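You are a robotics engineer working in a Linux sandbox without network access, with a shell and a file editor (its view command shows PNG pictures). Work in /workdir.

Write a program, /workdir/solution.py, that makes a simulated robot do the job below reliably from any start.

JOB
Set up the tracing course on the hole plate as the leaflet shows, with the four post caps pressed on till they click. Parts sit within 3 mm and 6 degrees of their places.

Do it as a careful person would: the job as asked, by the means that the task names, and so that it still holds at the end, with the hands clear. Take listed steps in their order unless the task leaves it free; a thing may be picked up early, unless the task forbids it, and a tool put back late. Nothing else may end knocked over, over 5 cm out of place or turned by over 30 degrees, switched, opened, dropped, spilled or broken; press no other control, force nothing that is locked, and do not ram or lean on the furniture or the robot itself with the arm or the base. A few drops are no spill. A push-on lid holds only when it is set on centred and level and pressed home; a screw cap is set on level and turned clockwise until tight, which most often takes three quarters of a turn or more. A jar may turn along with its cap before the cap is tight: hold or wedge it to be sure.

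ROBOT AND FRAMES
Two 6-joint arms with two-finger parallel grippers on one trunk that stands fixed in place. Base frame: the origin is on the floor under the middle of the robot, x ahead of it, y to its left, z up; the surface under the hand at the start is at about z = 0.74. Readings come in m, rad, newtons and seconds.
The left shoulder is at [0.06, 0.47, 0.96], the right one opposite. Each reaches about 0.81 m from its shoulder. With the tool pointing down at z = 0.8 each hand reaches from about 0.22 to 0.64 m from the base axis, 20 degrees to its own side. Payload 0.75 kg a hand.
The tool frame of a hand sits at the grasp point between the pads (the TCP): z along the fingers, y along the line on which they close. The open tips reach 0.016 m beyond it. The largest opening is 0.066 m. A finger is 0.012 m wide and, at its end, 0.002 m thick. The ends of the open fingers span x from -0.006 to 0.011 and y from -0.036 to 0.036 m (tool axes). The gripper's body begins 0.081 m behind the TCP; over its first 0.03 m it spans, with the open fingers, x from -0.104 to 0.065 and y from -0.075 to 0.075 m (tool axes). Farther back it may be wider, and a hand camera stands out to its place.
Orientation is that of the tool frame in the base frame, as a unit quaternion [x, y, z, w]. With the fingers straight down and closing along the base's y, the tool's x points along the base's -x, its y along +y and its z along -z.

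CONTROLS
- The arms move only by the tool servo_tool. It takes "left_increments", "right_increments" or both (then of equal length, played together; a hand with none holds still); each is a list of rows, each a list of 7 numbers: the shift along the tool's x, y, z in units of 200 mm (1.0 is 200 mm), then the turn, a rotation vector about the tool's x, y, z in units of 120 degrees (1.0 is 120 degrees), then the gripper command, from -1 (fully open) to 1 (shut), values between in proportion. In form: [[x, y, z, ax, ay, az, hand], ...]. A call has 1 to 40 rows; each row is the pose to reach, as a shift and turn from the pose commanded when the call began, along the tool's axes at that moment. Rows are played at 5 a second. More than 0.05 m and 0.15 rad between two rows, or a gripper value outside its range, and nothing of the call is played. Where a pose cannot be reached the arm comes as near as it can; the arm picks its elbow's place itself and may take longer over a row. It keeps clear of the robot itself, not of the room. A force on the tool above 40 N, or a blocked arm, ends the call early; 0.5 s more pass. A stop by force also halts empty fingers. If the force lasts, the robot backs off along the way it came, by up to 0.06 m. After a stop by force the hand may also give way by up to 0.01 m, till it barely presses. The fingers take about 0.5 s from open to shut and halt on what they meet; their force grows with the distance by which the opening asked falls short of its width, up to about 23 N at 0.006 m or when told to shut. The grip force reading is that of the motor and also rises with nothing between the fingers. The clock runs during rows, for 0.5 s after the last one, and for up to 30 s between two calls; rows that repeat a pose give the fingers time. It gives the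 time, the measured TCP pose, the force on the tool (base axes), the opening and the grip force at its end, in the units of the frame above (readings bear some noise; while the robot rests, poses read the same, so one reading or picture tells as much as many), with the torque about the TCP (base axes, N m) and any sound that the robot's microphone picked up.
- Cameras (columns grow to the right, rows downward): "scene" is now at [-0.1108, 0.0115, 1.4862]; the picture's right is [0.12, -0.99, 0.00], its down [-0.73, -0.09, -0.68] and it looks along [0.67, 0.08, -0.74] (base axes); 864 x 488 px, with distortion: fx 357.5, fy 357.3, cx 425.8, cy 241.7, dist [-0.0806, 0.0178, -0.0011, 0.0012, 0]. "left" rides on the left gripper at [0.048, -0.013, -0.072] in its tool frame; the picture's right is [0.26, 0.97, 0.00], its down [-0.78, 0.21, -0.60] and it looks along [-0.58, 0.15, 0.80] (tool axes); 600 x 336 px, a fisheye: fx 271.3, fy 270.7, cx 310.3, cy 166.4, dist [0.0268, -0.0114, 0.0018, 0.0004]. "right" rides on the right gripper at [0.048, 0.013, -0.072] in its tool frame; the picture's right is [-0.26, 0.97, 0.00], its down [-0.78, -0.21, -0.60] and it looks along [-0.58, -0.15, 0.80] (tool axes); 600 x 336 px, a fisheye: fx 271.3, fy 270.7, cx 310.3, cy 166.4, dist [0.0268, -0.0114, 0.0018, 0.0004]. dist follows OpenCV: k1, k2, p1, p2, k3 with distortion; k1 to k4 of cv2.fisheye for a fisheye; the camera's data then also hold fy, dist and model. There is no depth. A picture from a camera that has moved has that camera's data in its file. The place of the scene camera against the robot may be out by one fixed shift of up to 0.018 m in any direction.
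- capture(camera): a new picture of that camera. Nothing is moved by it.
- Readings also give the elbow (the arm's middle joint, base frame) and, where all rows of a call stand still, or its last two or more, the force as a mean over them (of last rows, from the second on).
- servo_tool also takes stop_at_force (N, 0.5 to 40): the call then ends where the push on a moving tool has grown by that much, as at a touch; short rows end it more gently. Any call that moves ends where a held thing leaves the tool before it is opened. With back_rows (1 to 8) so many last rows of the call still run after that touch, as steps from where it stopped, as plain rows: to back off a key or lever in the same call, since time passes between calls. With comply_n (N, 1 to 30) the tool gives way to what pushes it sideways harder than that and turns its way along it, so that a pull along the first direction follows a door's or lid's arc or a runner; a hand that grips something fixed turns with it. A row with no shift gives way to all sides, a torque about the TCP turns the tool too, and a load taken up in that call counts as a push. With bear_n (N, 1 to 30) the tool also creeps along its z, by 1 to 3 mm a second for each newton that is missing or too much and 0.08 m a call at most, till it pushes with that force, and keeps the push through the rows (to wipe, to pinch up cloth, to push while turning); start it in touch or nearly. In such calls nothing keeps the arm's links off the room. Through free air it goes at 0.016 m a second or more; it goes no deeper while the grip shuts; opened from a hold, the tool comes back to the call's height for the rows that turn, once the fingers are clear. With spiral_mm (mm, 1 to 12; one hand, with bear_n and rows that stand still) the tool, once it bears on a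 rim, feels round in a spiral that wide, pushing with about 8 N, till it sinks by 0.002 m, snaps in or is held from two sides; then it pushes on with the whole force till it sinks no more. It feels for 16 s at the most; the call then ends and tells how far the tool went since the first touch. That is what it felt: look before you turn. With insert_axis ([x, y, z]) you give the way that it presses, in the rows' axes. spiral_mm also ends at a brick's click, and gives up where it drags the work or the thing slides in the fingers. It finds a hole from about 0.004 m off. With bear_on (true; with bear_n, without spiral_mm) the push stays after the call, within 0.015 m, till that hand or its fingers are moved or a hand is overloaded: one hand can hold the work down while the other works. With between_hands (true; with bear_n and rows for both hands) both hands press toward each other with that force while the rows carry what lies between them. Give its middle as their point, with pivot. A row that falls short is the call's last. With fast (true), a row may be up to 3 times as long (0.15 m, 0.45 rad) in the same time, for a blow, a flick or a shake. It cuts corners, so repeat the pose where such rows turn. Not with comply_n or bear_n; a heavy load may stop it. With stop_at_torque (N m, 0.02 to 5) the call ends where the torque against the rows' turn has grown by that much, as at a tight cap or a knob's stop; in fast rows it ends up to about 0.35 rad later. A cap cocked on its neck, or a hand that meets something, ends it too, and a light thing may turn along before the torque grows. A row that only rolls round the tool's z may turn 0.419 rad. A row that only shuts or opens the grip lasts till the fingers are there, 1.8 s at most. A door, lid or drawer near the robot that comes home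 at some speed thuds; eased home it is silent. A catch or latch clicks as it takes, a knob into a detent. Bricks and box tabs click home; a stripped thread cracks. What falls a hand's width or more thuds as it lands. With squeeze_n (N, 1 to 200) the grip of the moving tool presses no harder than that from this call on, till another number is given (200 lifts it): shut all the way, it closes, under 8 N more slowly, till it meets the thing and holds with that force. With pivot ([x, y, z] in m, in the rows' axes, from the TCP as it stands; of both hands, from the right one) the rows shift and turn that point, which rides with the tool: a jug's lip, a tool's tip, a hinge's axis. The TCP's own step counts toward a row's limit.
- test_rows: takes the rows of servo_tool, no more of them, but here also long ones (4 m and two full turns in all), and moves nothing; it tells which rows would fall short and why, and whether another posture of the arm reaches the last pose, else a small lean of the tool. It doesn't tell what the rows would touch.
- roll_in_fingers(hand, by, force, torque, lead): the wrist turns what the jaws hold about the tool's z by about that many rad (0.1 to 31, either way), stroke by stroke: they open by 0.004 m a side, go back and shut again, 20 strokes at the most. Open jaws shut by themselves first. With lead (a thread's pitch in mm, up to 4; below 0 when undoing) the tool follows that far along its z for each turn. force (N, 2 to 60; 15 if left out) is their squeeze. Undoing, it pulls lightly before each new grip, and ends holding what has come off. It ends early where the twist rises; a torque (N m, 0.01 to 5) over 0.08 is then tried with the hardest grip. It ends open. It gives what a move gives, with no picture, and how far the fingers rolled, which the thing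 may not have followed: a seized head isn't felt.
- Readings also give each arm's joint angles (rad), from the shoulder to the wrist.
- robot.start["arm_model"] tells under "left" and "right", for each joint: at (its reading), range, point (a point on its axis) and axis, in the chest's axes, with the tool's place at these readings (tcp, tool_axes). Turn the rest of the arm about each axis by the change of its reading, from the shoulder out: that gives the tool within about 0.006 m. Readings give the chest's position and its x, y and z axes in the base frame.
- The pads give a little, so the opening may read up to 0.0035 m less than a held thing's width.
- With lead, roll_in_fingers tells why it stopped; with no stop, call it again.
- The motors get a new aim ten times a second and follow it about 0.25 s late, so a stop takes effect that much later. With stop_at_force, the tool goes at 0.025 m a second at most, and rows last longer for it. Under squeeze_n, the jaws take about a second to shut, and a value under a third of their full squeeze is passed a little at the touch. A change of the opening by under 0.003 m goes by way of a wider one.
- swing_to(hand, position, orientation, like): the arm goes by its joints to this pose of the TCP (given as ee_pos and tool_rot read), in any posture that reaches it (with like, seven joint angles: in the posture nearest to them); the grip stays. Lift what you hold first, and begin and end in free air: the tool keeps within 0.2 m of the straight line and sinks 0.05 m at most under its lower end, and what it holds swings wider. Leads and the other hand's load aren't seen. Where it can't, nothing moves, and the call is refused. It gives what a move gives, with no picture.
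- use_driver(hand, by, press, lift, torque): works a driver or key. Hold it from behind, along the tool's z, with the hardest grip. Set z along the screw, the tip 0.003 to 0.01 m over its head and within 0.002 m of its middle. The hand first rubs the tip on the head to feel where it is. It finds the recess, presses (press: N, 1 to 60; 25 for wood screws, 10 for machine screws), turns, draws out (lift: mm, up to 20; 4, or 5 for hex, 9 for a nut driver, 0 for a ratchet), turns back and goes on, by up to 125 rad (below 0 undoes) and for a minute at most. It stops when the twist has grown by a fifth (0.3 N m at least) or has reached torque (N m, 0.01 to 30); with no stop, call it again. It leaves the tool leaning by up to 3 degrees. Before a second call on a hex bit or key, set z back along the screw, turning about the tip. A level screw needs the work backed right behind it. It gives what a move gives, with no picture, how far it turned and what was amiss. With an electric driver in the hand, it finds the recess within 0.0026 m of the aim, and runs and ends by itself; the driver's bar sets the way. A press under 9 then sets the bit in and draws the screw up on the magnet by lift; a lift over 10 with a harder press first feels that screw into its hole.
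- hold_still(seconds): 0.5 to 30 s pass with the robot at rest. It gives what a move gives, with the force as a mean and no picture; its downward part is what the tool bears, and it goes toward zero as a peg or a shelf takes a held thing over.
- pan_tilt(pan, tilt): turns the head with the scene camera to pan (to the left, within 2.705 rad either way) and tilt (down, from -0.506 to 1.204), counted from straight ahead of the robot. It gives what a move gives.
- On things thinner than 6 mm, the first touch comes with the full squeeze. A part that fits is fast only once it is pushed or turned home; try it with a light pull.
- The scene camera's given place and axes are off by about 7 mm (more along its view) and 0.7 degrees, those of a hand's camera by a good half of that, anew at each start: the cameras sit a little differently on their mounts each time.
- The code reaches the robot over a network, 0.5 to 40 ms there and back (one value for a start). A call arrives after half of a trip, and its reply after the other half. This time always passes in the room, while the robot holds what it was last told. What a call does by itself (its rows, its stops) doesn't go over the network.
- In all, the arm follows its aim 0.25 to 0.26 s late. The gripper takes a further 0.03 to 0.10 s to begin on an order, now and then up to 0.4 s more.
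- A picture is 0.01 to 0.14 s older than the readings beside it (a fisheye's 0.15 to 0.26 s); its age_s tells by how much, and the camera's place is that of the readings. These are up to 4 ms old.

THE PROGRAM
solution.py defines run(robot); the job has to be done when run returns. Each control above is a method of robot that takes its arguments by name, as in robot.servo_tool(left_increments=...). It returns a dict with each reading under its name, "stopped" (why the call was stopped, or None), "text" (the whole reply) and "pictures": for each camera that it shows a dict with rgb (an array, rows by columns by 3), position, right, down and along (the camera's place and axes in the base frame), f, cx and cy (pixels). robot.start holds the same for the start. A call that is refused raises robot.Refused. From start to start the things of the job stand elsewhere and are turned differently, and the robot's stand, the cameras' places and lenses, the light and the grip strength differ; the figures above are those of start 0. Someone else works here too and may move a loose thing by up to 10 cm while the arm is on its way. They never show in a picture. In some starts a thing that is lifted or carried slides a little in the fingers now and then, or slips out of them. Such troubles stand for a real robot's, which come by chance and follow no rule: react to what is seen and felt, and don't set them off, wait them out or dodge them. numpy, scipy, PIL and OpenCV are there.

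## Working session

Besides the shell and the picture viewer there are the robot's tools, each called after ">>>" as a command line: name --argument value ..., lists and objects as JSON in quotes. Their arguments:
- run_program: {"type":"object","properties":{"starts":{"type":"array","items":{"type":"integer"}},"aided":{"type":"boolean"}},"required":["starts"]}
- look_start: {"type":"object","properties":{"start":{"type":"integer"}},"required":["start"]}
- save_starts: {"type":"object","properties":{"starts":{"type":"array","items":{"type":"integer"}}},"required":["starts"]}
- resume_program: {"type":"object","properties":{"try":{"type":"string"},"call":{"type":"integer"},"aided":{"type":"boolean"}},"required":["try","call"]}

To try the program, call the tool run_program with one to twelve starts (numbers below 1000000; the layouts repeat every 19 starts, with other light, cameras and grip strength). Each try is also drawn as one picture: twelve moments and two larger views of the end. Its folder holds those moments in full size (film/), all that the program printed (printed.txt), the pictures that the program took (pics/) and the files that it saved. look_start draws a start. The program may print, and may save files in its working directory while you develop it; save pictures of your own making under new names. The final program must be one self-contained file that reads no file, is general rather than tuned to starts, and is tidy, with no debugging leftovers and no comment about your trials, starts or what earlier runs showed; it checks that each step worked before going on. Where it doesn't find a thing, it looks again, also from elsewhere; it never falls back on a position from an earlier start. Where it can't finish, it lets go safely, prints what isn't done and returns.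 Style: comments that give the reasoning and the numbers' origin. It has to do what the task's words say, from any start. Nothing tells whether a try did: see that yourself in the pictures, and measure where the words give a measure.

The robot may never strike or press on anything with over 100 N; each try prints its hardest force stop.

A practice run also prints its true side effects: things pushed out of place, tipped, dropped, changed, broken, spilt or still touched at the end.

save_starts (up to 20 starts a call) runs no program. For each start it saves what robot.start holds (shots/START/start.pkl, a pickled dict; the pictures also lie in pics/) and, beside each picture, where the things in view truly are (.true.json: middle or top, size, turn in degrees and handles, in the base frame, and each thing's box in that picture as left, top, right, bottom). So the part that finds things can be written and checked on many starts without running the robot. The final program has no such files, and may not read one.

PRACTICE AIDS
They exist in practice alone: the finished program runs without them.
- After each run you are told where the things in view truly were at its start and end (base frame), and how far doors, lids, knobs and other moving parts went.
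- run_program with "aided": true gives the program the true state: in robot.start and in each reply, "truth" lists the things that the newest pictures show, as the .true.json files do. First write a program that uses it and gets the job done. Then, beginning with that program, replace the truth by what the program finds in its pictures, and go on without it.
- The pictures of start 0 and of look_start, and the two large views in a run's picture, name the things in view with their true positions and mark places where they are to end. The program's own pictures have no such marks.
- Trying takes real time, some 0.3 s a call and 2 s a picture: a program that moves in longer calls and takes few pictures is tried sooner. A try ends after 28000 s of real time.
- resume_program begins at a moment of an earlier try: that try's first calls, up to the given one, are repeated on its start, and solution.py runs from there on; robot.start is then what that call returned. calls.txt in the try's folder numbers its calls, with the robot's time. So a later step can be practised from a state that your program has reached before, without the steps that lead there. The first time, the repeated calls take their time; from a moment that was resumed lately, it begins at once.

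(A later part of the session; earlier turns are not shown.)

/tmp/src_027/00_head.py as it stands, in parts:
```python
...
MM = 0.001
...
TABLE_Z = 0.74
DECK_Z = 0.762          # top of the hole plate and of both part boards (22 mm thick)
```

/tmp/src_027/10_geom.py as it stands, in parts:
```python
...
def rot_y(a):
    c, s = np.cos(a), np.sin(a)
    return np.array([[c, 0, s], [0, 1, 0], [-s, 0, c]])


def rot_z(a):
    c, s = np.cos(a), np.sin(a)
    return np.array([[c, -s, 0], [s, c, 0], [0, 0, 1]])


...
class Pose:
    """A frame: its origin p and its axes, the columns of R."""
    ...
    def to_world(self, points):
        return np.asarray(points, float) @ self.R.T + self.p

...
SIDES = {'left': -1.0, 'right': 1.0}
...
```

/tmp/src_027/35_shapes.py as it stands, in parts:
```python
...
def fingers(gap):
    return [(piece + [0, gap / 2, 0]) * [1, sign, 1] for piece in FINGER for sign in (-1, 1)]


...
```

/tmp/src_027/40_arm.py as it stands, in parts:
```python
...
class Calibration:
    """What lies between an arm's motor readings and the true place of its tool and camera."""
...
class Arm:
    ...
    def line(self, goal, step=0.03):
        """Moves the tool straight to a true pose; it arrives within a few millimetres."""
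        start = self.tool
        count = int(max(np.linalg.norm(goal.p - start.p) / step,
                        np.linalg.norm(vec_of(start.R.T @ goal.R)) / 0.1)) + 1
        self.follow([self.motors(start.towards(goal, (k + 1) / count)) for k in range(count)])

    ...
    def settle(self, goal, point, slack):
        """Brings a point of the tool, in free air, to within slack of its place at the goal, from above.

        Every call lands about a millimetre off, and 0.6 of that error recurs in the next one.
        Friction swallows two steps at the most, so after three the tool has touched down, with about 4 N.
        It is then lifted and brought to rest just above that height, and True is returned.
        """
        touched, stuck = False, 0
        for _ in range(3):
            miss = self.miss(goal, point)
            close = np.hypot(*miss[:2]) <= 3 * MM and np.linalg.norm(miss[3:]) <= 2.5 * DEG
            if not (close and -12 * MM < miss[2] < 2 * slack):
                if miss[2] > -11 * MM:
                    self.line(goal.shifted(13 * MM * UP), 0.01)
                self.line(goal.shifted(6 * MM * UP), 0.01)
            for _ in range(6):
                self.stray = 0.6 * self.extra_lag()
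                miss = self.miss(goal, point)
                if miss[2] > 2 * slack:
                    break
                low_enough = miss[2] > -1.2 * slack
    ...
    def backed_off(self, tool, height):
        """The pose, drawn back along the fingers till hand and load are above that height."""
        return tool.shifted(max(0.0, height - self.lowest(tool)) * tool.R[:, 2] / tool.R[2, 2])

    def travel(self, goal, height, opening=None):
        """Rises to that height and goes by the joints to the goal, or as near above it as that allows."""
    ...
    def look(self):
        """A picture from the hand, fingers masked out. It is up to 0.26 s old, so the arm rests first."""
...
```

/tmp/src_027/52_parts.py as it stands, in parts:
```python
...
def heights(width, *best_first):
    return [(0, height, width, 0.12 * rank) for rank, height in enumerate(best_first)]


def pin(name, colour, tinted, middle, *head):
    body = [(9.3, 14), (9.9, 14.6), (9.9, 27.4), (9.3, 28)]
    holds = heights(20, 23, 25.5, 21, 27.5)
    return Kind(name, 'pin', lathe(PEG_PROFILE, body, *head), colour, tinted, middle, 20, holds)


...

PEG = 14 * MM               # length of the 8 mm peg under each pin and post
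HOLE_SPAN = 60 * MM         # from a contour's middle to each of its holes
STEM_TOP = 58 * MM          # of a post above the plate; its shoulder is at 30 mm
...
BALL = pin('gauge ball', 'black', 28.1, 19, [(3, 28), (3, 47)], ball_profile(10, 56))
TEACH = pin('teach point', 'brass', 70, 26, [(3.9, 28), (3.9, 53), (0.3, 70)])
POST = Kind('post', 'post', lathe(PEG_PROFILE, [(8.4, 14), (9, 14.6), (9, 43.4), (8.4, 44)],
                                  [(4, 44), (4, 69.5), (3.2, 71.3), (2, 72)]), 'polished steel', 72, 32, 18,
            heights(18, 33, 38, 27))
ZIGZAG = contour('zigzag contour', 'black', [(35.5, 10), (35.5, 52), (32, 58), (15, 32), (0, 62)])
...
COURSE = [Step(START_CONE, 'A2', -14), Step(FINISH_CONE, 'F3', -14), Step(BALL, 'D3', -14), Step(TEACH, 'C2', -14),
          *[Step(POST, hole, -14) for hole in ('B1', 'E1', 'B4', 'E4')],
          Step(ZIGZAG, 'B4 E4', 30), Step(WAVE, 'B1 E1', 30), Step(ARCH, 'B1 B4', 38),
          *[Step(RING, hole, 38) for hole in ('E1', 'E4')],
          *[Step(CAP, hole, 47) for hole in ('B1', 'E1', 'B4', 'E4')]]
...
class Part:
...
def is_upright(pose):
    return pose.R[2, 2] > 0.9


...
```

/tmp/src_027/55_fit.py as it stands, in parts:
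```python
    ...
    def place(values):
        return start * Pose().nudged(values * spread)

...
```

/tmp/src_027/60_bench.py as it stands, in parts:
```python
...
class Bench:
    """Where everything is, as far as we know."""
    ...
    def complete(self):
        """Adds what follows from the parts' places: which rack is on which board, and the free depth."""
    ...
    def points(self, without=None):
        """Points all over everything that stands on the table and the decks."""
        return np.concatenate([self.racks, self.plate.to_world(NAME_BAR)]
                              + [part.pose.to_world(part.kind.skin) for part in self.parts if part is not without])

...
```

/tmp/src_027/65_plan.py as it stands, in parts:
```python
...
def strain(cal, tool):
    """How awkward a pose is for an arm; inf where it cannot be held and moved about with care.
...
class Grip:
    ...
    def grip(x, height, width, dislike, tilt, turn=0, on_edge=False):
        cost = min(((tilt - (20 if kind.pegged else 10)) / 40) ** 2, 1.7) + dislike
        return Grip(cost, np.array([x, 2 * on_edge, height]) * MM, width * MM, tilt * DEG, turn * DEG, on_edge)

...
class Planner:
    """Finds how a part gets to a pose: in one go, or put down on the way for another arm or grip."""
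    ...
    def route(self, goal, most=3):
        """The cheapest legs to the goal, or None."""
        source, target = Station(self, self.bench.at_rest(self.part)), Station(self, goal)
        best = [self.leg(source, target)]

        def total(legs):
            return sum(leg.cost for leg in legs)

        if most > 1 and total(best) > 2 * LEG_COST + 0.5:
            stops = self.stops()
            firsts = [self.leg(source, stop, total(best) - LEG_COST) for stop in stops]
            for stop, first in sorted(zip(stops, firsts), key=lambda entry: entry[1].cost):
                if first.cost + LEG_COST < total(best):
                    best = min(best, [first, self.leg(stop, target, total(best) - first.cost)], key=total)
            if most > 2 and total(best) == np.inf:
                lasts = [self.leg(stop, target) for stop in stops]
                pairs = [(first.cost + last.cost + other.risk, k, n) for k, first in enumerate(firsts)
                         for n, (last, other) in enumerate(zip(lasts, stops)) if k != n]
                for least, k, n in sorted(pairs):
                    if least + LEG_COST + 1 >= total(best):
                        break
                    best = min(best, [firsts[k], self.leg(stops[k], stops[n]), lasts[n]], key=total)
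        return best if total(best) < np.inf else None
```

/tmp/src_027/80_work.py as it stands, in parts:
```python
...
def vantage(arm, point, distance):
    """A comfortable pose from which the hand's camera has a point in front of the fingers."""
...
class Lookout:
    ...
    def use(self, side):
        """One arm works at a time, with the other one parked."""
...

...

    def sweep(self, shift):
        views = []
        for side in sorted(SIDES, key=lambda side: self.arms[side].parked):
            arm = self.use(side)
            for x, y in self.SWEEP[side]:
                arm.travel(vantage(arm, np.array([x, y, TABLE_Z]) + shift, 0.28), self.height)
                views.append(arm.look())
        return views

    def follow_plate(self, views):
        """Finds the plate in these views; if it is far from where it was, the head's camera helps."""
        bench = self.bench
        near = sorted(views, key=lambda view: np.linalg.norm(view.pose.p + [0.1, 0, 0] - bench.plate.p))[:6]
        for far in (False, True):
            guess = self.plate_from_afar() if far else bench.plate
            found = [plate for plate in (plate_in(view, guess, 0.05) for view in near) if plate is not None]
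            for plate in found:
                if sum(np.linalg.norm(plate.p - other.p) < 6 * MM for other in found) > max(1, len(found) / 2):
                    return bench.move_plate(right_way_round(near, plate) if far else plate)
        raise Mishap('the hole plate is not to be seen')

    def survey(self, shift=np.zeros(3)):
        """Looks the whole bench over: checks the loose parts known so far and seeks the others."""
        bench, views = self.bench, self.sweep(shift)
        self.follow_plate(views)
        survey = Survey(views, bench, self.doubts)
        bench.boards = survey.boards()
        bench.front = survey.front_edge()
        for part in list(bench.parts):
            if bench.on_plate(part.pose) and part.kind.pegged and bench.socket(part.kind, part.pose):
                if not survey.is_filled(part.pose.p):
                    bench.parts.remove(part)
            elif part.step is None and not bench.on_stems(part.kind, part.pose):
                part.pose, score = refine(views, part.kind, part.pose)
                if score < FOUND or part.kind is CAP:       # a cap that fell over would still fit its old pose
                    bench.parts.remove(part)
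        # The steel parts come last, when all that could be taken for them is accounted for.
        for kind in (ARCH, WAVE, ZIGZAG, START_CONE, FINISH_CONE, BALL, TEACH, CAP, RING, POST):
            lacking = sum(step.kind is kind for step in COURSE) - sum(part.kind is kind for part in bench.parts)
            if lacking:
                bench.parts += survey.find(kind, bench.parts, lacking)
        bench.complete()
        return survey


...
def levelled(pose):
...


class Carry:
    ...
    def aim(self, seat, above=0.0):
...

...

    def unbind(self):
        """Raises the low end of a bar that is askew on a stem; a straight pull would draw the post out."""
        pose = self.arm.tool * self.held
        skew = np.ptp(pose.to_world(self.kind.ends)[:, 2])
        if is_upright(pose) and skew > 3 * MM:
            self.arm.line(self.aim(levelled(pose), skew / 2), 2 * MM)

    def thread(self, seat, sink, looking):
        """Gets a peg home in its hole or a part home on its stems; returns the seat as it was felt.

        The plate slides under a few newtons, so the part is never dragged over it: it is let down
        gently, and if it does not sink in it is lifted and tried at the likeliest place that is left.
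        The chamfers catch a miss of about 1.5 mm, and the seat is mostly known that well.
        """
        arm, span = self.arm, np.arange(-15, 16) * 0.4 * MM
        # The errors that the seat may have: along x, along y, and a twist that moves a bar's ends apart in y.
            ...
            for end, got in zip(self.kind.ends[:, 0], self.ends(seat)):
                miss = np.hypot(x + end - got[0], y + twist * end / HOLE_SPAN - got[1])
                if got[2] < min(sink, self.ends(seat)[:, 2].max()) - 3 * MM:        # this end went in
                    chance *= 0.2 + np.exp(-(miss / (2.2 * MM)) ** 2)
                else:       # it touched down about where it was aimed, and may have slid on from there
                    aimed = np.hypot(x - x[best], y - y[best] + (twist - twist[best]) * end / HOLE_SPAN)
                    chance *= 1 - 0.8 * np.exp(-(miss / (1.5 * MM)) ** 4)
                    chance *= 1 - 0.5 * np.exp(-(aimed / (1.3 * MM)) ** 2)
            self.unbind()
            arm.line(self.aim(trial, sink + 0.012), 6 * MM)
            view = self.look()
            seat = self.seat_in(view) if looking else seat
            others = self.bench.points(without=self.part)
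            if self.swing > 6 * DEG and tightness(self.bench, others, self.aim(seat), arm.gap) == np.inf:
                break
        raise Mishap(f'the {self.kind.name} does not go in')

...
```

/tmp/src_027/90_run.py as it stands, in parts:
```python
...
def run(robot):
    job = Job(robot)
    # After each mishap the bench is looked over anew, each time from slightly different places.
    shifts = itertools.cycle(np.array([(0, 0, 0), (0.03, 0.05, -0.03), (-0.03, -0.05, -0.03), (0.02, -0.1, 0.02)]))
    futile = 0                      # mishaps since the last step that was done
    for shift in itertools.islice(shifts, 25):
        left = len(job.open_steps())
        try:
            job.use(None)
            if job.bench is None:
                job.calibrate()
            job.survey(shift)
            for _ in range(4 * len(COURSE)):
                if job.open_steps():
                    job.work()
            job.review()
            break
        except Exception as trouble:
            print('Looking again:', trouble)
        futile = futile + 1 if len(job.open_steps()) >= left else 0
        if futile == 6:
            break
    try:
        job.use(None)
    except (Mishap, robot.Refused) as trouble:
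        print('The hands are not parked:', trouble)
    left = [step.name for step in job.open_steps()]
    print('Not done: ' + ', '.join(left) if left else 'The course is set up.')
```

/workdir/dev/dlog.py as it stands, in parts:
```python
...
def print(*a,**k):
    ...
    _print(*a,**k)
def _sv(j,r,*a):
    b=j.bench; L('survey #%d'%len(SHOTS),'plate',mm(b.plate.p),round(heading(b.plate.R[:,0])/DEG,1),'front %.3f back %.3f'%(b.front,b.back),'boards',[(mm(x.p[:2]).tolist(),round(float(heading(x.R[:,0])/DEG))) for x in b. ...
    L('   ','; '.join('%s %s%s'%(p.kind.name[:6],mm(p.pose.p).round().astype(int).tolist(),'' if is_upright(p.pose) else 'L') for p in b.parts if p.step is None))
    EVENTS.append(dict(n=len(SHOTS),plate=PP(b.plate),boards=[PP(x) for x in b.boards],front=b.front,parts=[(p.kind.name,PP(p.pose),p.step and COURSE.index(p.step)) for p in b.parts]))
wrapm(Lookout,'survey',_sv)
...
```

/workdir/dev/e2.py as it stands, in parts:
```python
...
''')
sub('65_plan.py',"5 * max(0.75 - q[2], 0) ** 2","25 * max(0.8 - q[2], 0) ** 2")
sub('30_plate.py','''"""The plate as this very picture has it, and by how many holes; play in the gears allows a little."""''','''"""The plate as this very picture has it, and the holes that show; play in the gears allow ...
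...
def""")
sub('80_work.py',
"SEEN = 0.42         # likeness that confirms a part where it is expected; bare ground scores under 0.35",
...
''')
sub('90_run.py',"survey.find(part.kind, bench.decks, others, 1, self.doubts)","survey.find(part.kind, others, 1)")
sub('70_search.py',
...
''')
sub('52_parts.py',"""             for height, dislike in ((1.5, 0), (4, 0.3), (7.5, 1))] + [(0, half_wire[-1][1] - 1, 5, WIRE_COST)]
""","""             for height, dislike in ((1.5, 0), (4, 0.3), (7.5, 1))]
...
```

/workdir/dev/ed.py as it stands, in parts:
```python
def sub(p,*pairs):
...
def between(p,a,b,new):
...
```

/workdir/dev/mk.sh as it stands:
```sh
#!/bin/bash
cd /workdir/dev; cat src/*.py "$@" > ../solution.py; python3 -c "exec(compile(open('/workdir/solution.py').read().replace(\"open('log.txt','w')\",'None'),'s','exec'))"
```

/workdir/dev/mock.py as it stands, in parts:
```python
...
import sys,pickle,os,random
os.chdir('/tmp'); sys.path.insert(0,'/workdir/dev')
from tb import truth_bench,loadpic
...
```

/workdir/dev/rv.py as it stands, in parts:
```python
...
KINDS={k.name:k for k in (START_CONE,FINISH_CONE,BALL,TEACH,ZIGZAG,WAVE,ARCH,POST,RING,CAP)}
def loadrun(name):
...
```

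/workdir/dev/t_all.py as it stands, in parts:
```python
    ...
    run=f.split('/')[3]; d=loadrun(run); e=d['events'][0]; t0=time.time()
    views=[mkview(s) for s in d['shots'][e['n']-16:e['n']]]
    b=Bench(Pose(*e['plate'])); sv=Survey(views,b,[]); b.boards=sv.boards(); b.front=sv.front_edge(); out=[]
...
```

```bash
cd /workdir/dev && cat > /tmp/e.py <<'E'
import sys; sys.path.append('/workdir/dev')
from ed import *
between('80_work.py',"    def sweep(self, shift):","    def follow_plate",'''    def sweep(self, shift, thorough):
        """Views of the whole bench; if thorough, also near ones of the plate and of the latest doubtful finds."""
        near = [part.middle for part in self.doubts[-2:]]
        near += list(self.bench.plate.to_world([(x, y, 0) for x in (-0.09, 0, 0.09) for y in (-0.05, 0.05)]))
        views = []
        for side in sorted(SIDES, key=lambda side: self.arms[side].parked):
            arm = self.use(side)
            sights = [(np.array([x, y, TABLE_Z]) + shift, 0.28) for x, y in self.SWEEP[side]]
            sights += [(point + shift / 4, 0.16) for point in near if thorough and (point[1] > 0) == (side == 'left')]
            for point, distance in sights:
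                arm.travel(vantage(arm, point, distance), self.height)
                views.append(arm.look())
        return views

''')
sub('80_work.py',"def survey(self, shift=np.zeros(3)):","def survey(self, shift=np.zeros(3), thorough=False):","self.sweep(shift)","self.sweep(shift, thorough)")
between('80_work.py',"    def unbind(self):","    def thread(",'''    def unbind(self):
        """Raises the low end of a bar that is askew on a stem; a straight pull would draw the post out.

        The high end is kept 3 mm clear of its tip, or the bar would only swing on in the fingers.
        Returns whether there was any need.
        """
        pose = self.arm.tool * self.held
        skew = np.ptp(pose.to_world(self.kind.ends)[:, 2])
        if not is_upright(pose) or skew < 3 * MM:
            return False
        rise = min(skew / 2, DECK_Z + STEM_TOP - pose.p[2]) + 3 * MM
        self.arm.line(self.aim(levelled(pose), max(rise, 0)), 2 * MM)
        return True

''')
sub('80_work.py',"""            self.unbind()
            arm.line(self.aim(trial, sink + 0.012), 6 * MM)
""","""            for _ in range(3):
                if self.unbind():
                    self.look()
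            arm.line(self.aim(trial, sink + 0.012), 6 * MM)
""")
sub('90_run.py',"job.survey(shift)","job.survey(shift, futile > 0)","futile == 6","futile == 8")
E
python3 /tmp/e.py; awk 'length>120' src/*.py; ./mk.sh dlog.py; timeout 500 python3 mock.py 3 0.3 | tail -5; sed -n '655,680p' ../runs/027_start130/calls.txt | tr '\n' ';'; grep -n 'def vantage' -A12 src/80_work.py >/dev/null; sed -n '1,60p' src/40_arm.py
```

```text
Looking again: <lambda>() takes from 1 to 2 positional arguments but 3 were given
Looking again: <lambda>() takes from 1 to 2 positional arguments but 3 were given
Looking again: <lambda>() takes from 1 to 2 positional arguments but 3 were given
Not done: start cone at A2, finish cone at F3, gauge ball at D3, teach point at C2, post at B1, post at E1, post at B4, post at E4, zigzag contour at B4-E4, wave contour at B1-E1, arch contour at B1-B4, ring at E1, ring at E4, cap at B1, cap at E1, cap at B4, cap at E4
calls 2 t 4
655 824.7 s capture;656 826.1 s servo_tool;657 828.0 s servo_tool;658 828.9 s servo_tool;659 833.1 s servo_tool;660 835.6 s servo_tool;661 836.4 s servo_tool;662 837.4 s servo_tool;663 838.1 s servo_tool;664 838.9 s servo_tool;665 839.6 s servo_tool;666 840.3 s servo_tool;667 841.0 s servo_tool;668 842.2 s servo_tool;669 843.1 s servo_tool;670 844.0 s servo_tool;671 845.8 s servo_tool;672 849.7 s servo_tool;673 850.5 s swing_to;674 854.1 s servo_tool;675 855.1 s hold_still;676 855.1 s capture;677 856.5 s servo_tool;678 857.5 s hold_still;679 857.5 s capture;680 859.3 s servo_tool;

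# ---------------------------------------------------------------- one arm

OPEN = 0.066
COMPLIANCE = np.array([0.36, 0.27, 0.1, 0.5, 0.5, 0.5]) * DEG       # of each joint, per N m


class Mishap(Exception):
    """Something is not as it was believed to be; the bench has to be looked over again."""


def gravity_load(side, q):
    """Torque of the arm's own weight on each joint (N m), for links of about 0.8 kg."""
    elbow, wrist, axes, tool = joint_frames(side, q)
    base = shoulder(side)
    weights = np.array([0.7 * elbow + 0.3 * base, 0.55 * wrist + 0.45 * elbow, (wrist + tool.p) / 2])
    force = -9.81 * np.outer([0.8, 0.75, 0.85], UP)
    return np.array([axes[j] @ np.cross(weights[first:] - pivot, force[first:]).sum(axis=0) for j, (first, pivot)
                     in enumerate([(0, base), (0, base), (1, elbow), (2, wrist), (2, wrist), (2, wrist)])])


class Calibration:
    """What lies between an arm's motor readings and the true place of its tool and camera."""

    # Joint zeros (the tool is 2 to 6 degrees from its reading), the camera's shift and turn on
    # its mount (4 mm, 0.4 degrees), and the give of shoulder, elbow and wrist per N m of load.
    SPREAD = np.r_[np.array([1.5, 1.0, 1.0, 3, 3, 3]) * DEG, [4 * MM] * 3, [0.4 * DEG] * 3,
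                   np.array([0.05, 0.15, 0.3]) * DEG]

    def __init__(self, side, x=None):
        self.side = side
        self.x = np.zeros(len(self.SPREAD)) if x is None else x
        s = SIDES[side]
        axes = np.array([[-0.26 * s, 0.97, 0], [-0.78, -0.21 * s, -0.6], [-0.58, -0.15 * s, 0.8]]).T
        self.mount = Pose([0.048, 0.013 * s, -0.072], Rotation.from_matrix(axes).as_matrix()).nudged(self.x[6:12])

    def bend(self, load):
        """True minus read joint angles."""
        give = self.x[[12, 12, 13, 14, 14, 14]]
        return self.x[:6] + give * (load - [0, 8.0, 3.5, 0, 0, 0])

    def tool(self, q, load=None):
        return forward(self.side, q + self.bend(gravity_load(self.side, q) if load is None else load))

    def motors(self, pose):
        """The readings at which the tool truly has this pose, or None."""
        q = inverse(self.side, pose)
        return None if q is None else q - self.bend(gravity_load(self.side, q))


class Arm:
    """One arm, moved in true poses. It keeps track of the pose last commanded, to which rows refer."""

    def __init__(self, robot, side):
        self.robot, self.side = robot, side
        self.cal = Calibration(side)
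        self.opening = OPEN                 # the opening last asked for
        self.way = np.zeros(6)              # the direction in which each joint was last driven
        self.stray = np.zeros(6)            # what each joint is expected to lag beyond the usual
```

```bash
cd /workdir/dev && cat > /tmp/e.py <<'E'
import sys; sys.path.append('/workdir/dev')
from ed import *
between('80_work.py',"            sights = [(np.array([x, y","        return views",'''            tools = [vantage(arm, np.array([x, y, TABLE_Z]) + shift, 0.28) for x, y in self.SWEEP[side]]
            for point in near:
                tool = arm.backed_off(vantage(arm, point + shift / 4, 0.16), self.height)
                if thorough and (point[1] > 0) == (side == 'left') and strain(arm.cal, tool) < np.inf:
                    tools.append(tool)
            for tool in tools:
                arm.travel(tool, self.height)
                views.append(arm.look())
''')
E
python3 /tmp/e.py; grep -n 'lambda' mock.py | head; sed -i 's/EVENTS.append(dict(n=len(SHOTS),/EVENTS.append(dict(n=len(SHOTS),nv=len(r.views),/' dlog.py; sed -i "s/e\['n'\]-16:/e['n']-e.get('nv',16):/" t_rec.py t_all.py t_fp.py; grep -n 'capture' ../runs/027_start130/calls.txt | sed -n '100,108p' | tr '\n' ';'; grep -n 'swing_to' ../runs/027_start130/calls.txt | tr '\n' ';'
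```

```text
32:G['spot']=lambda v,k,p,r:p
33:G['spot_in_hand']=lambda v,t,k,g,h:h
34:G['plate_in']=lambda v,p,r:None if random.random()<FAIL else p
35:G['plate_close_up']=lambda v,p:(p,[1,2,3])
36:G['fit_shape']=lambda v,s,p,*a,**k:(p,0.2 if FAIL else 0.5)
37:G['likeness']=lambda v,k,p,sh:(np.full(len(sh),0.7),np.ones(len(sh)))
43:Lookout.survey=lambda j,shift=np.zeros(3): Survey(j.sweep(shift),j.bench,[])
585:585 725.5 s capture;588:588 729.1 s capture;591:591 732.1 s capture;594:594 734.5 s capture;597:597 737.5 s capture;600:600 740.2 s capture;603:603 753.2 s capture;608:608 759.6 s capture;614:614 767.4 s capture;1:1 2.3 s swing_to;2:2 3.5 s swing_to;30:30 54.3 s swing_to;80:80 126.6 s swing_to;106:106 187.2 s swing_to;245:245 337.9 s swing_to;283:283 389.6 s swing_to;480:480 604.2 s swing_to;513:513 642.6 s swing_to;550:550 687.4 s swing_to;576:576 717.1 s swing_to;673:673 850.5 s swing_to;699:699 878.5 s swing_to;725:725 934.9 s swing_to;733:733 944.1 s swing_to;759:759 972.5 s swing_to;791:791 1017.9 s swing_to;817:817 1048.3 s swing_to;843:843 1106.3 s swing_to;869:869 1135.9 s swing_to;895:895 1193.7 s swing_to;921:921 1221.8 s swing_to;947:947 1277.5 s swing_to;955:955 1289.9 s swing_to;
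```

```bash
cd /workdir/dev && sed -i 's/lambda j,shift=np.zeros(3): Survey(j.sweep(shift),/lambda j,shift=np.zeros(3),th=True: Survey(j.sweep(shift,th),/' mock.py; ./mk.sh dlog.py; timeout 500 python3 mock.py 3 0.3 | tail -5
```

```text
The course is set up.
calls 631 t 711.0000000000005
```

>>> resume_program --try "027_start130" --call 673

```text
start 130: the program ran to its end; ended at 1988 s after 764 calls; force stops 0; side effects: none; picture: runs/028_start130/film.png
truly, at the start (base frame, m): hole plate middle [0.506, -0.07, 0.753], turned -152.0 degrees; start cone middle [0.644, -0.377, 0.769], turned -15.0 degrees; gauge ball middle [0.311, -0.298, 0.75], turned 91.0 degrees; teach point middle [0.306, -0.226, 0.775], turned 98.0 degrees; finish cone middle [0.497, -0.519, 0.769], turned -94.0 degrees; course post middle [0.565, -0.255, 0.784], turned -90.0 degrees; course post middle [0.565, -0.305, 0.784], turned -90.0 degrees; course post middle [0.565, -0.355, 0.784], turned -90.0 degrees; course post middle [0.565, -0.405, 0.784], turned -90.0 degrees; wave contour middle [0.561, 0.205, 0.801], turned -103.0 degrees; zigzag contour middle [0.454, 0.229, 0.803], turned -103.0 degrees; arch contour middle [0.507, 0.217, 0.806], turned -103.0 degrees; spacer ring middle [0.395, 0.278, 0.766], turned -103.0 degrees; spacer ring middle [0.38, 0.21, 0.766], turned -103.0 degrees; post cap middle [0.405, -0.255, 0.771], turned -90.0 degrees; post cap middle [0.405, -0.305, 0.771], turned -90.0 degrees
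truly, at the end (base frame, m): hole plate middle [0.506, -0.07, 0.753], turned -152.0 degrees; start cone middle [0.585, -0.005, 0.777], turned 94.0 degrees; gauge ball middle [0.498, -0.097, 0.781], turned -110.0 degrees; teach point middle [0.483, -0.071, 0.772], turned 131.0 degrees; finish cone middle [0.428, -0.135, 0.777], turned 49.0 degrees; course post middle [0.531, 0.012, 0.784], turned -33.0 degrees; course post middle [0.587, -0.095, 0.784], turned -28.0 degrees; course post middle [0.425, -0.045, 0.784], turned -24.0 degrees; course post middle [0.482, -0.151, 0.784], turned -73.0 degrees; wave contour middle [0.561, 0.205, 0.801], turned -103.0 degrees; zigzag contour middle [0.335, 0.046, 0.773], turned -90.0 degrees; arch contour middle [0.507, 0.217, 0.806], turned -103.0 degrees; spacer ring middle [0.395, 0.278, 0.766], turned -103.0 degrees; spacer ring middle [0.38, 0.21, 0.766], turned -103.0 degrees; post cap middle [0.405, -0.255, 0.771], turned -90.0 degrees; post cap middle [0.405, -0.305, 0.771], turned -90.0 degrees
Looking again: there is no way to bring the teach point at C2
Looking again: there is no way to bring the teach point at C2
Looking again: there is no way to bring the teach point at C2
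Looking again: there is no way to bring the teach point at C2
Looking again: there is no way to bring the teach point at C2
Looking again: there is no way to bring the teach point at C2
Looking again: there is no way to bring the teach point at C2
Looking again: there is no way to bring the teach point at C2
Looking again: there is no way to bring the teach point at C2
Not done: teach point at C2, post at B1, post at E1, post at B4, post at E4, zigzag contour at B4-E4, wave contour at B1-E1, arch contour at B1-B4, ring at E1, ring at E4, cap at B1, cap at E1, cap at B4, cap at E4
```

```bash
cd /workdir/dev; grep -v ' plate (\| plate None' ../runs/028_start130/log.txt | cut -c1-420 | head -40
```

```text
left [-0.5 -0.2 -0.1  3.2 -1.5  2.6] [ 3.1 -0.  -8.4] [-0.  -0.4 -0.   0.  -0.1 -0. ]
right [-0.7 -0.  -0.  -0.2  2.  -2.1] [-3.6 -4.4  0.6] [-0.6 -0.4 -0.   0.   0.  -0. ]
survey #32 plate [504.9 -75.8 762. ] -152.4 front 0.290 back 0.657 boards [([477.0, 217.5], -13), ([480.0, -335.5], -1)]
    arch c [510, 210, 770]; wave c [566, 199, 767]; zigzag [336, 41, 738]; start  [585, -12, 749]; finish [392, -159, 751]L; gauge  [497, -103, 748]; teach  [508, -52, 772]L; cap [399, -410, 762]; cap [400, -310, 762]; cap [400, -359, 762]; cap [402, -260, 762]; ring [400, 271, 762]; ring [382, 206, 762]; post [531, 5, 748]; post [586, -102, 748]; post [480, -157, 748]; post [424, -50, 748]
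t=965 start cone at A2 right tilt 35 turn 0 pad [ 0.   0.  25.5] cost 2.1 from [585 -12 748] to [584 -12 748] q [ 37  66  40  19  43 -33] [ 38  65  41  17  41 -29] open [29. 29.]
    #32 spot [ 1.   0.5 -0.1] [0. 0. 0.] 0.70
    #33 spot [-0.1 -0.2  0.7] [0. 0. 0.] 0.77
      press aim [ 0.8 -1.3 -2.5] got [ 1.7 -1.7  0.3] sink 14.0 rot [ 0.1 -0.2  2.5] F [-15 -11  10] 0.2,0.6,3.1|2 0.2,0.6,3.0|3 0.7,0.4,2.8|5
    #34 seat [-0.1 -0.2  0.2] holes 5 nb None
    #34 check True [ 1.2 -0.1  0. ]
t=1043 stage finish cone right tilt -100 turn 0 pad [ 0.  0. 23.] cost 3.4 from [ 392 -159  750] to [ 354 -155  750] q [43 41 89  0 60  1] [ 45  35 101  14  45  80] open [34. 34.]
    #35 spot [ 0.5  0.2 -0. ] [ 0. -0. -0.] 0.64
    #36 spot [ 1.1 -0.4 -0.1] [-0.2  0.2 -0.3] 0.75
    #37 inhand [-1.1 -0.1  0.7] [-0.1 -0.8 -0. ] 0.79 gap 18.2
      press aim [-2.5 -0.  -0. ] got [1.1 2.1 0.4] sink 0.0 rot [-0.4 -0.9 -0.3] F [-2 -3 11] 1.4,2.0,3.9|4 1.2,1.7,3.6|9
    #38 spot [ 1.3  1.4 -0. ] [-0.  -0.  -1.1] 0.68
    #38 check True [ 1.3  1.4 -0. ]
t=1078 finish cone at F3 right tilt 50 turn 0 pad [ 0.  0. 23.] cost 1.4 from [ 355 -153  750] to [ 427 -140  748] q [ 67  47  89 -40  68 -44] [ 61  48  87 -58  65 128] open [34. 34.]
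    #39 spot [ 0.7 -0.8 -0. ] [-0.  -0.  -0.1] 0.68
    #40 spot [-0.5  0.3  1.3] [0.1 0.1 0. ] 0.77
    #41 inhand [ 0.  -0.2 -0.5] [-0.2 -1.   0. ] 0.70 gap 18.4
    #42 inhand [ 0.1 -0.9  0. ] [-1.1 -0.1  0.1] 0.63 gap 18.4
    #42 seat [-0.  -0.9 -0. ] holes 5 nb None
      feel_in aim [0. 0. 8.] got [ 0.1  0.6 13.3] sink 14.0 rot [ 0.4 -0.7 -0.5] F [-6 -6 10] 0.0,1.1,6.1|1 0.4,0.5,5.3|5
    #43 inhand [ 1.1 -0.2  0.1] [-0.3 -1.9 -0.1] 0.71 gap 18.4
    #43 seat [-0.1 -1.   0. ] holes 6 nb None
      feel_in aim [ 0.  -0.8  8. ] got [ 0.2 -0.9  8.3] sink 14.0 rot [ 0.1 -1.3 -0.5] F [ 0 -1  3] 0.2,1.0,6.0|2 0.1,-0.2,0.3|1
      press aim [ 0.2 -0.9 -2.5] got [ 0.3 -0.4  0.7] sink 14.0 rot [-0.2 -2.  -0.1] F [-3 -4 12] 0.4,0.2,4.7|1 0.4,0.4,3.5|4 0.3,0.4,3.2|7
    #44 seat [0.  0.1 0.1] holes 7 nb None
    #44 check True [-1.1 -0.3  0. ]
t=1130 gauge ball at D3 right tilt 10 turn 0 pad [ 0.  0. 23.] cost 0.4 from [ 497 -103  748] to [ 497 -103  748] q [ 37  53  61   9  61 -57] [ 37  53  59  10  63 -65] open [34. 34.]
    #45 spot [ 0.3  0.2 -0. ] [0. 0. 0.] 0.75
    #46 spot [ 0.2  0.2 -0.3] [0. 0. 0.] 0.73
      press aim [ 0.4 -1.1 -2.5] got [ 0.8 -1.2 -0.8] sink 14.0 rot [-0.2  0.3 -7.9] F [-9 -7 11] 0.0,0.5,1.8|1 0.0,0.3,1.9|2 0.2,0.6,1.8|2 0.1,0.5,1.7|6
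    #47 seat [ 0.  -0.2  0.4] holes 6 nb None
    #47 check True [0.8 0.5 0. ]
!! MISHAP there is no way to bring the teach point at C2
survey #64 plate [505.5 -75.9 762. ] -152.4 front 0.288 back 0.658 boards [([476.6, 217.9], -13), ([480.5, -335.6], -1)]
    arch c [511, 210, 774]; wave c [564, 198, 770]; zigzag [336, 41, 739]; ring [400, 271, 763]; ring [382, 205, 762]; post [532, 5, 748]; post [586, -102, 748]; post [480, -157, 748]; post [425, -51, 748]; teach  [508, -53, 772]L; cap [399, -410, 762]; cap [400, -360, 762]; cap [401, -260, 763]; cap [401, -309, 762]
!! MISHAP there is no way to bring the teach point at C2
```

View /workdir/runs/028_start130/film.png

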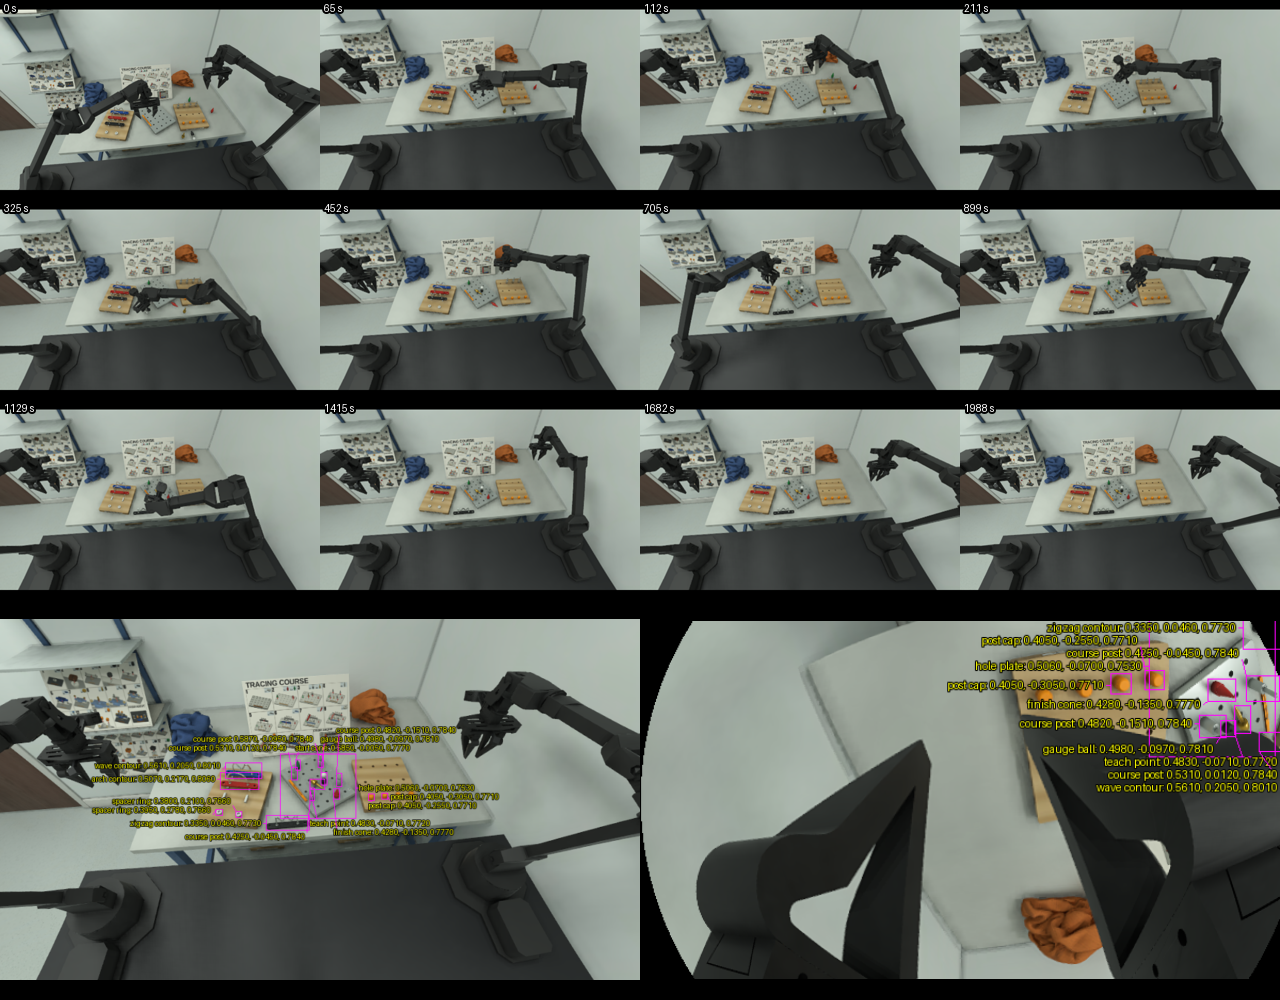

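```bash
cd /workdir/dev && cat > t_slip.py <<'E'
import glob,re
for f in sorted(glob.glob('/workdir/runs/02[0-7]_*/log.txt')):
    L=open(f).read().split('\n'); head=None
    for i,l in enumerate(L):
        m=re.match(r't=\d+ (?:stage )?(.*?) (left|right) tilt (-?\d+).*pad \[(.*?)\].*from \[(.*?)\] to \[(.*?)\]',l)
        if m: head=m; n=0
        n=n+('inhand' in l) if head else 0
        if 'MISHAP' in l and head and ('slipped' in l or 'left' in l.split('stopped')[-1] and 'stopped' in l):
            nxt=next((L[j+1] for j in range(i,len(L)-1) if L[j].startswith('survey')),'')
            k=head[1][:6]; print(f.split('/')[3],head[1][:14],'pad',head[4].split()[::2],'looks',n,'from',head[5],'to',head[6],'->',[x.strip()[6:] for x in nxt.split(';') if x.strip().startswith(k.split(' at')[0][:4].strip())][-4:], 'putback' if 'put_back' in ''.join(L[i:i+3]) else '')
E
python3 t_slip.py | cut -c1-210; grep -n 'PAD\b' src/35_shapes.py src/10_geom.py src/30_plate.py | head -3; grep -n -A14 '^FINGER\b\|^FINGER =' src/35_shapes.py | head -30
```

```text
021_start29 zigzag contour pad ['0.', '61.'] looks 0 from 494 284 769 to 460 -53 792 -> [' [496, 289, 769]'] 
021_start34 wave contour a pad ['0.', '32.'] looks 0 from  330 -122  741 to 495 -58 792 -> [' [331, -116, 739]'] 
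022_start41 teach point at pad ['0.', '23.'] looks 0 from  372 -516  740 to 418 -38 748 -> [' [360, -533, 750]L'] 
022_start46 zigzag contour pad ['0.', '1.5'] looks 6 from 498 256 768 to 439  -7 792 -> [' [496, 253, 770]'] putback
022_start48 zigzag contour pad ['35.5', '21.'] looks 0 from 494 284 769 to 460 -52 792 -> [] 
022_start56 teach point at pad ['0.', '23.'] looks 0 from  624 -233  740 to 522 -40 748 -> [' [627, -231, 741]'] putback
023_start60 zigzag contour pad ['-20.', '1.5'] looks 0 from 457 211 770 to  377 -111  792 -> [' [455, 212, 767]'] 
023_start62 arch contour a pad ['0.', '7.5'] looks 2 from 425 169 763 to 541  14 800 -> [' [428, 171, 761]'] putback
025_start83 ring at E4 pad ['0.', '7.8'] looks 0 from 456 252 762 to 510 -12 800 -> ['459, 252, 763]'] 
026_start97 teach point at pad ['0.', '23.'] looks 0 from  427 -401  740 to 466  31 748 -> [' [428, -401, 739]'] putback
026_start97 zigzag contour pad ['-20.', '1.5'] looks 0 from 423 271 769 to 544   2 792 -> [' [422, 271, 768]'] putback
027_start114 teach point at pad ['0.', '23.'] looks 0 from  401 -433  740 to 444   0 748 -> [' [399, -434, 742]'] putback
027_start115 zigzag contour pad ['0.', '1.5'] looks 0 from 471 178 770 to 444  -1 792 -> [' [428, 44, 734]'] 
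027_start130 zigzag contour pad ['0.', '7.5'] looks 0 from 333  45 741 to  534 -130  792 -> [' [336, 43, 738]'] putback
src/35_shapes.py:71:PAD = np.array([3.5, 0, 9.5]) * MM      # middle of the pads
63:FINGER = [sections(((0.3, 7.7), (0, 1.5), 15.4), ((-15, 14.5), (2.8, 19.5), -22)),
64-          sections(((-15, 18), (3, 25), -21), ((-19, 23), (3.5, 32), -29), ((-27, 28), (5, 31), -52),
65-                   ((-19, 19), (7, 30), -75))]
66-HAND_BODY = [sections(((-24, 24), (-78, 78), -73), ((-24, 24), (-78, 78), -102)),                   # rail
67-             sections(((20, 60), (-26, 26), -66), ((20, 65), (-26, 26), -94)),                      # camera
68-             sections(((-104, -85), (-27, 27), -91), ((-111, -36), (-27, 27), -114), ((-95, -36), (-27, 27), -137)),
69-             sections(((-40, 30), (-28, 28), -86), ((-40, 30), (-28, 28), -230))]                   # wrist
70-HAND_CORNERS = np.concatenate(HAND_BODY)
71-PAD = np.array([3.5, 0, 9.5]) * MM      # middle of the pads
72-
73-
74-def inward(tool):
75-    """The shift that takes the hand's body out of the room kept free round the trunk, and off any side wall.
76-
77-    The bench may stand in a corner, so a hand goes only 0.2 m farther out than its shoulder.
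```

```bash
cd /workdir/dev && cat > t_lie.py <<'E'
# share of lying poses on the plate from which there is a route
from t_rec import *
rng=np.random.default_rng(int(sys.argv[1])); out=[]; t00=time.time()
for run in sys.argv[2:]:
    d=loadrun(run); e=d['events'][0]; cals={s:Calibration(s,x) for s,x in d['cal'].items()}
    for n in (1,2,3,4,5,6,7):
        b=Bench(Pose(*e['plate'])); b.boards=[Pose(*x) for x in e['boards']]; b.front=e['front']
        b.parts=[Part(KINDS[p[0]],Pose(*p[1])) for p in e['parts']]; b.complete()
        for step in COURSE[:n]:
            p=[p for p in b.parts if p.kind is step.kind and p.step is None][0]; p.step=step; p.pose=b.place(step)
        step=COURSE[n]; kind=step.kind; P=[p for p in b.parts if p.kind is kind and p.step is None][0]
        while True:
            R=rot_z(rng.uniform(0,6.28))@rot_y(np.pi/2); m=b.plate.to_world(np.r_[rng.uniform(-1,1,2)*[0.11,0.075],kind.width/2])
            P.pose=Pose(m-kind.middle*R[:,2],R)
            if cKDTree(b.points(without=P)).query(P.pose.to_world(kind.skin))[0].min()>2*MM: break
        t0=time.time(); legs=Planner(b,cals,P).route(b.place(step))
        out.append('%s:%s'%(kind.name[:4],'NONE' if not legs else '%d/h%.0f'%(len(legs),legs[0].grip.pad[2]/MM)))
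print(' '.join(out),'| none',sum('NONE' in o for o in out),'of',len(out),'%.0fs'%(time.time()-t00))
E
(python3 t_lie.py 1 027_start113 027_start114 027_start115 027_start121 > /tmp/a.txt & python3 t_lie.py 2 027_start122 027_start125 027_start130 027_start131 > /tmp/b.txt; wait); cat /tmp/a.txt /tmp/b.txt
```

```text
fini:1/h23 gaug:2/h23 teac:1/h23 post:2/h33 post:1/h38 post:2/h33 post:2/h33 fini:2/h23 gaug:1/h23 teac:2/h23 post:2/h38 post:1/h33 post:NONE post:2/h33 fini:2/h23 gaug:1/h23 teac:1/h23 post:1/h27 post:2/h27 post:NONE post:3/h33 fini:2/h23 gaug:NONE teac:2/h23 post:NONE post:2/h27 post:NONE post:NONE | none 6 of 28 82s
fini:1/h23 gaug:2/h23 teac:1/h28 post:NONE post:NONE post:NONE post:NONE fini:2/h23 gaug:1/h23 teac:NONE post:2/h38 post:2/h33 post:NONE post:2/h27 fini:1/h23 gaug:1/h23 teac:2/h23 post:NONE post:1/h33 post:NONE post:NONE fini:2/h23 gaug:NONE teac:2/h23 post:1/h33 post:2/h33 post:NONE post:1/h38 | none 11 of 28 86s
```

```bash
cd /workdir/dev && cat > /tmp/e.py <<'E'
import sys; sys.path.append('/workdir/dev')
from ed import *
sub('52_parts.py',"""def pin(name, colour, tinted, middle, *head):
    body = [(9.3, 14), (9.9, 14.6), (9.9, 27.4), (9.3, 28)]
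    holds = heights(20, 23, 25.5, 21, 27.5)
""","""def thin_ends(*stem):
    \"\"\"Holds at the peg or the stem: the last resort for a part that has fallen between others.\"\"\"
    return [(0, height, 8, 5) for height in (6, *stem)]


def pin(name, colour, tinted, middle, *head, stem=()):
    body = [(9.3, 14), (9.9, 14.6), (9.9, 27.4), (9.3, 28)]
    holds = heights(20, 23, 25.5, 21, 27.5) + thin_ends(*stem)
""","[(3.9, 28), (3.9, 53), (0.3, 70)])","[(3.9, 28), (3.9, 53), (0.3, 70)], stem=(38, 48))",
"heights(18, 33, 38, 27))","heights(18, 33, 38, 27) + thin_ends(53, 64))")
E
python3 /tmp/e.py; (python3 t_lie.py 1 027_start113 027_start114 027_start115 027_start121 > /tmp/a.txt & python3 t_lie.py 2 027_start122 027_start125 027_start130 027_start131 > /tmp/b.txt; wait); cat /tmp/a.txt /tmp/b.txt; python3 t_rec.py 028_start130:2:teach | tail -2 | cut -c1-250
```

```text
fini:1/h23 gaug:2/h23 teac:1/h23 post:2/h33 post:1/h38 post:2/h33 post:2/h33 fini:2/h23 gaug:1/h23 teac:1/h48 post:2/h38 post:1/h33 post:NONE post:1/h64 fini:2/h23 gaug:1/h23 teac:1/h23 post:1/h27 post:2/h27 post:2/h64 post:1/h64 fini:2/h23 gaug:NONE teac:2/h23 post:NONE post:2/h27 post:NONE post:NONE | none 5 of 28 83s
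fini:1/h23 gaug:2/h23 teac:1/h28 post:1/h64 post:NONE post:2/h6 post:NONE fini:2/h23 gaug:1/h23 teac:NONE post:2/h38 post:2/h33 post:2/h6 post:2/h27 fini:1/h23 gaug:1/h23 teac:2/h23 post:1/h64 post:1/h33 post:2/h53 post:NONE fini:2/h23 gaug:2/h6 teac:2/h23 post:1/h33 post:2/h33 post:2/h64 post:1/h38 | none 4 of 28 68s
  2s [(array([490., -71., 772.]), array([-1.  , -0.  , -0.01]), np.float64(0.63))]
   None 12s
```

```bash
cd /workdir/dev && cat > /tmp/e.py <<'E'
import sys; sys.path.append('/workdir/dev')
from ed import *
sub('52_parts.py',"""    \"\"\"Holds at the peg or the stem: the last resort for a part that has fallen between others.\"\"\"
    return [(0, height, 8, 5) for height in (6, *stem)]
""","""    \"\"\"Holds at the peg or the stem, for a part that has fallen between others.\"\"\"
    return [(0, height, 8, LAST_RESORT) for height in (6, *stem)]
""","""PEG = 14 * MM  ""","""LAST_RESORT = 20            # a dislike above the cost of any usual way of handling a part
PEG = 14 * MM  """)
sub('65_plan.py',"total(best) == np.inf:","total(best) > LAST_RESORT:")
E
python3 /tmp/e.py; awk 'length>120' src/*.py; (python3 t_lie.py 1 027_start113 027_start114 027_start115 027_start121 > /tmp/a.txt & python3 t_lie.py 2 027_start122 027_start125 027_start130 027_start131 > /tmp/b.txt; wait); cat /tmp/a.txt /tmp/b.txt; n=$(grep -n 'MISHAP' ../runs/027_start115/log.txt | head -1 | cut -d: -f1); tail -n +$((n-4)) ../runs/027_start115/log.txt | grep -v ' plate (\| plate None' | cut -c1-250 | head -26
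```

```text
fini:1/h23 gaug:2/h23 teac:1/h23 post:2/h33 post:1/h38 post:2/h33 post:2/h33 fini:2/h23 gaug:1/h23 teac:2/h23 post:2/h38 post:1/h33 post:NONE post:2/h33 fini:2/h23 gaug:1/h23 teac:1/h23 post:1/h27 post:2/h27 post:2/h64 post:3/h33 fini:2/h23 gaug:NONE teac:2/h23 post:NONE post:2/h27 post:NONE post:NONE | none 5 of 28 106s
fini:1/h23 gaug:2/h23 teac:1/h28 post:1/h64 post:NONE post:2/h6 post:NONE fini:2/h23 gaug:1/h23 teac:NONE post:2/h38 post:2/h33 post:2/h6 post:2/h27 fini:1/h23 gaug:1/h23 teac:2/h23 post:1/h64 post:1/h33 post:2/h53 post:NONE fini:2/h23 gaug:2/h6 teac:2/h23 post:1/h33 post:2/h33 post:2/h64 post:1/h38 | none 4 of 28 97s
    #76 check True [-0.5 -2.2  0. ]
t=189 zigzag contour at B4-E4 left tilt 15 turn 0 pad [0.  0.  1.5] cost 0.8 from [471 178 770] to [444  -1 792] q [ 31  39  88  17  46 -71] [ 54  56  49 -12  65  52] open [36. 36.]
    #77 spot [-0.  -1.4 -2.3] [-0.9  0.1  0.1] 0.69
    #78 spot [ 0.5 -1.  -0.7] [-0.8 -0.9 -0.2] 0.62
!! MISHAP the zigzag contour has slipped from the grip
      >> 563.1 ['heard: thud']
survey #96 plate [436.1 -59.5 762. ] -7.1 front 0.290 back 0.624 boards [([489.4, 177.6], -1), ([494.7, -382.3], 2)]
    arch c [526, 177, 768]; wave c [580, 176, 768]; ring [402, 143, 762]; ring [403, 213, 762]; zigzag [428, 44, 734]; cap [417, -461, 762]; cap [414, -410, 762]; cap [414, -361, 762]; cap [410, -312, 762]
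!! MISHAP there is no way to bring the zigzag contour at B4-E4
survey #112 plate [435.1 -58.8 762. ] -7.0 front 0.288 back 0.625 boards [([495.8, -383.1], 2), ([490.7, 176.9], -1)]
    arch c [526, 177, 769]; wave c [580, 176, 769]; ring [403, 143, 761]; ring [403, 213, 762]; zigzag [428, 45, 738]; cap [412, -362, 762]; cap [414, -412, 761]; cap [410, -312, 761]; cap [416, -462, 761]
t=688 zigzag contour at B4-E4 left tilt 35 turn 165 pad [35.5  0.  27. ] cost 5.9 from [428  45 741] to [442   1 792] q [ 59  39  97 -54  26  86] [ 60  39  85 -39  34  67] open [14. 19.]
    #112 spot [-0.3 -0.9 -0.2] [-0.4  0.7 -0.4] 0.59
    #113 spot [-0.6  0.  -1. ] [-0.3 -1.3  0.1] 0.57
    #114 inhand [-1.  -0.1  0.4] [ 1.2  1.8 -0.1] 0.78 gap 3.8
    #115 inhand [-0.1  0.2 -0. ] [ 0.4  0.1 -0.1] 0.79 gap 3.8
    #115 seat [ 0.3  0.1 -0.6] holes 6 nb [0.2 0.2 0.1]
      feel False #122 aim [0. 0.] swing 9 [-0.1,2.0,1.5;3.1,3.5|0] [-1.1,1.4,-0.0;0.0,-0.9|-1] [-0.4,2.0,0.9;0.2,-1.4|-1] ~[-0.3,0.1,0.8;1.5,-4.8|-2] ~[0.0,0.4,-0.1;-0.3,-5.6|-3] [0.1,1.4,0.7;-0.7,-5.9|-1] ~[0.5,0.1,-0.2;1.1,-8.3|-2]
    #123 inhand [ 0.2  0.5 -0.2] [-0.3 -0.5 -0.8] 0.79 gap 3.9
    #123 seat [ 0.5  0.2 -0.5] holes 4 nb [ 0.2  0.2 -0. ]
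      feel True #126 aim [-0.4 -0.4] swing 9 [-0.0,-1.8,-0.8;-2.1,0.7|-1] [-0.2,-0.9,-0.9;-2.3,-2.7|-1] [-0.5,-2.1,-1.6;-6.3,-5.7|-2]
      press aim [-0.6 -1.9 -2.5] got [-0.7 -0.3 -0.5] sink 28.0 rot [-0.1 -0.6  0.2] F [-6  5 12] 0.7,-1.9,21.4|-0 0.5,0.2,14.6|-1 0.9,-0.9,10.6|-0 0.8,-2.3,7.0|1 0.2,-1.3,2.7|2 -0.1,-1.3,2.0|3 -0.0,-1.5,2.0|6
    #127 inhand [-2.1  0.3  2. ] [-0.1  4.3 -0.3] 0.74 gap 3.9
    #128 seat [ 0.4 -0.3 -0.5] holes 5 nb [ 0.6 -0.1 -0.3]
    #128 check True [ 0.1 -0.7  0. ]
t=833 wave contour at B1-E1 left tilt 35 turn 165 pad [35.5  0.  27. ] cost 5.7 from [580 176 769] to [ 428 -119  792] q [  15   58   50   36   75 -102] [ 68  61  40 -30  56  57] open [19. 19.]
```

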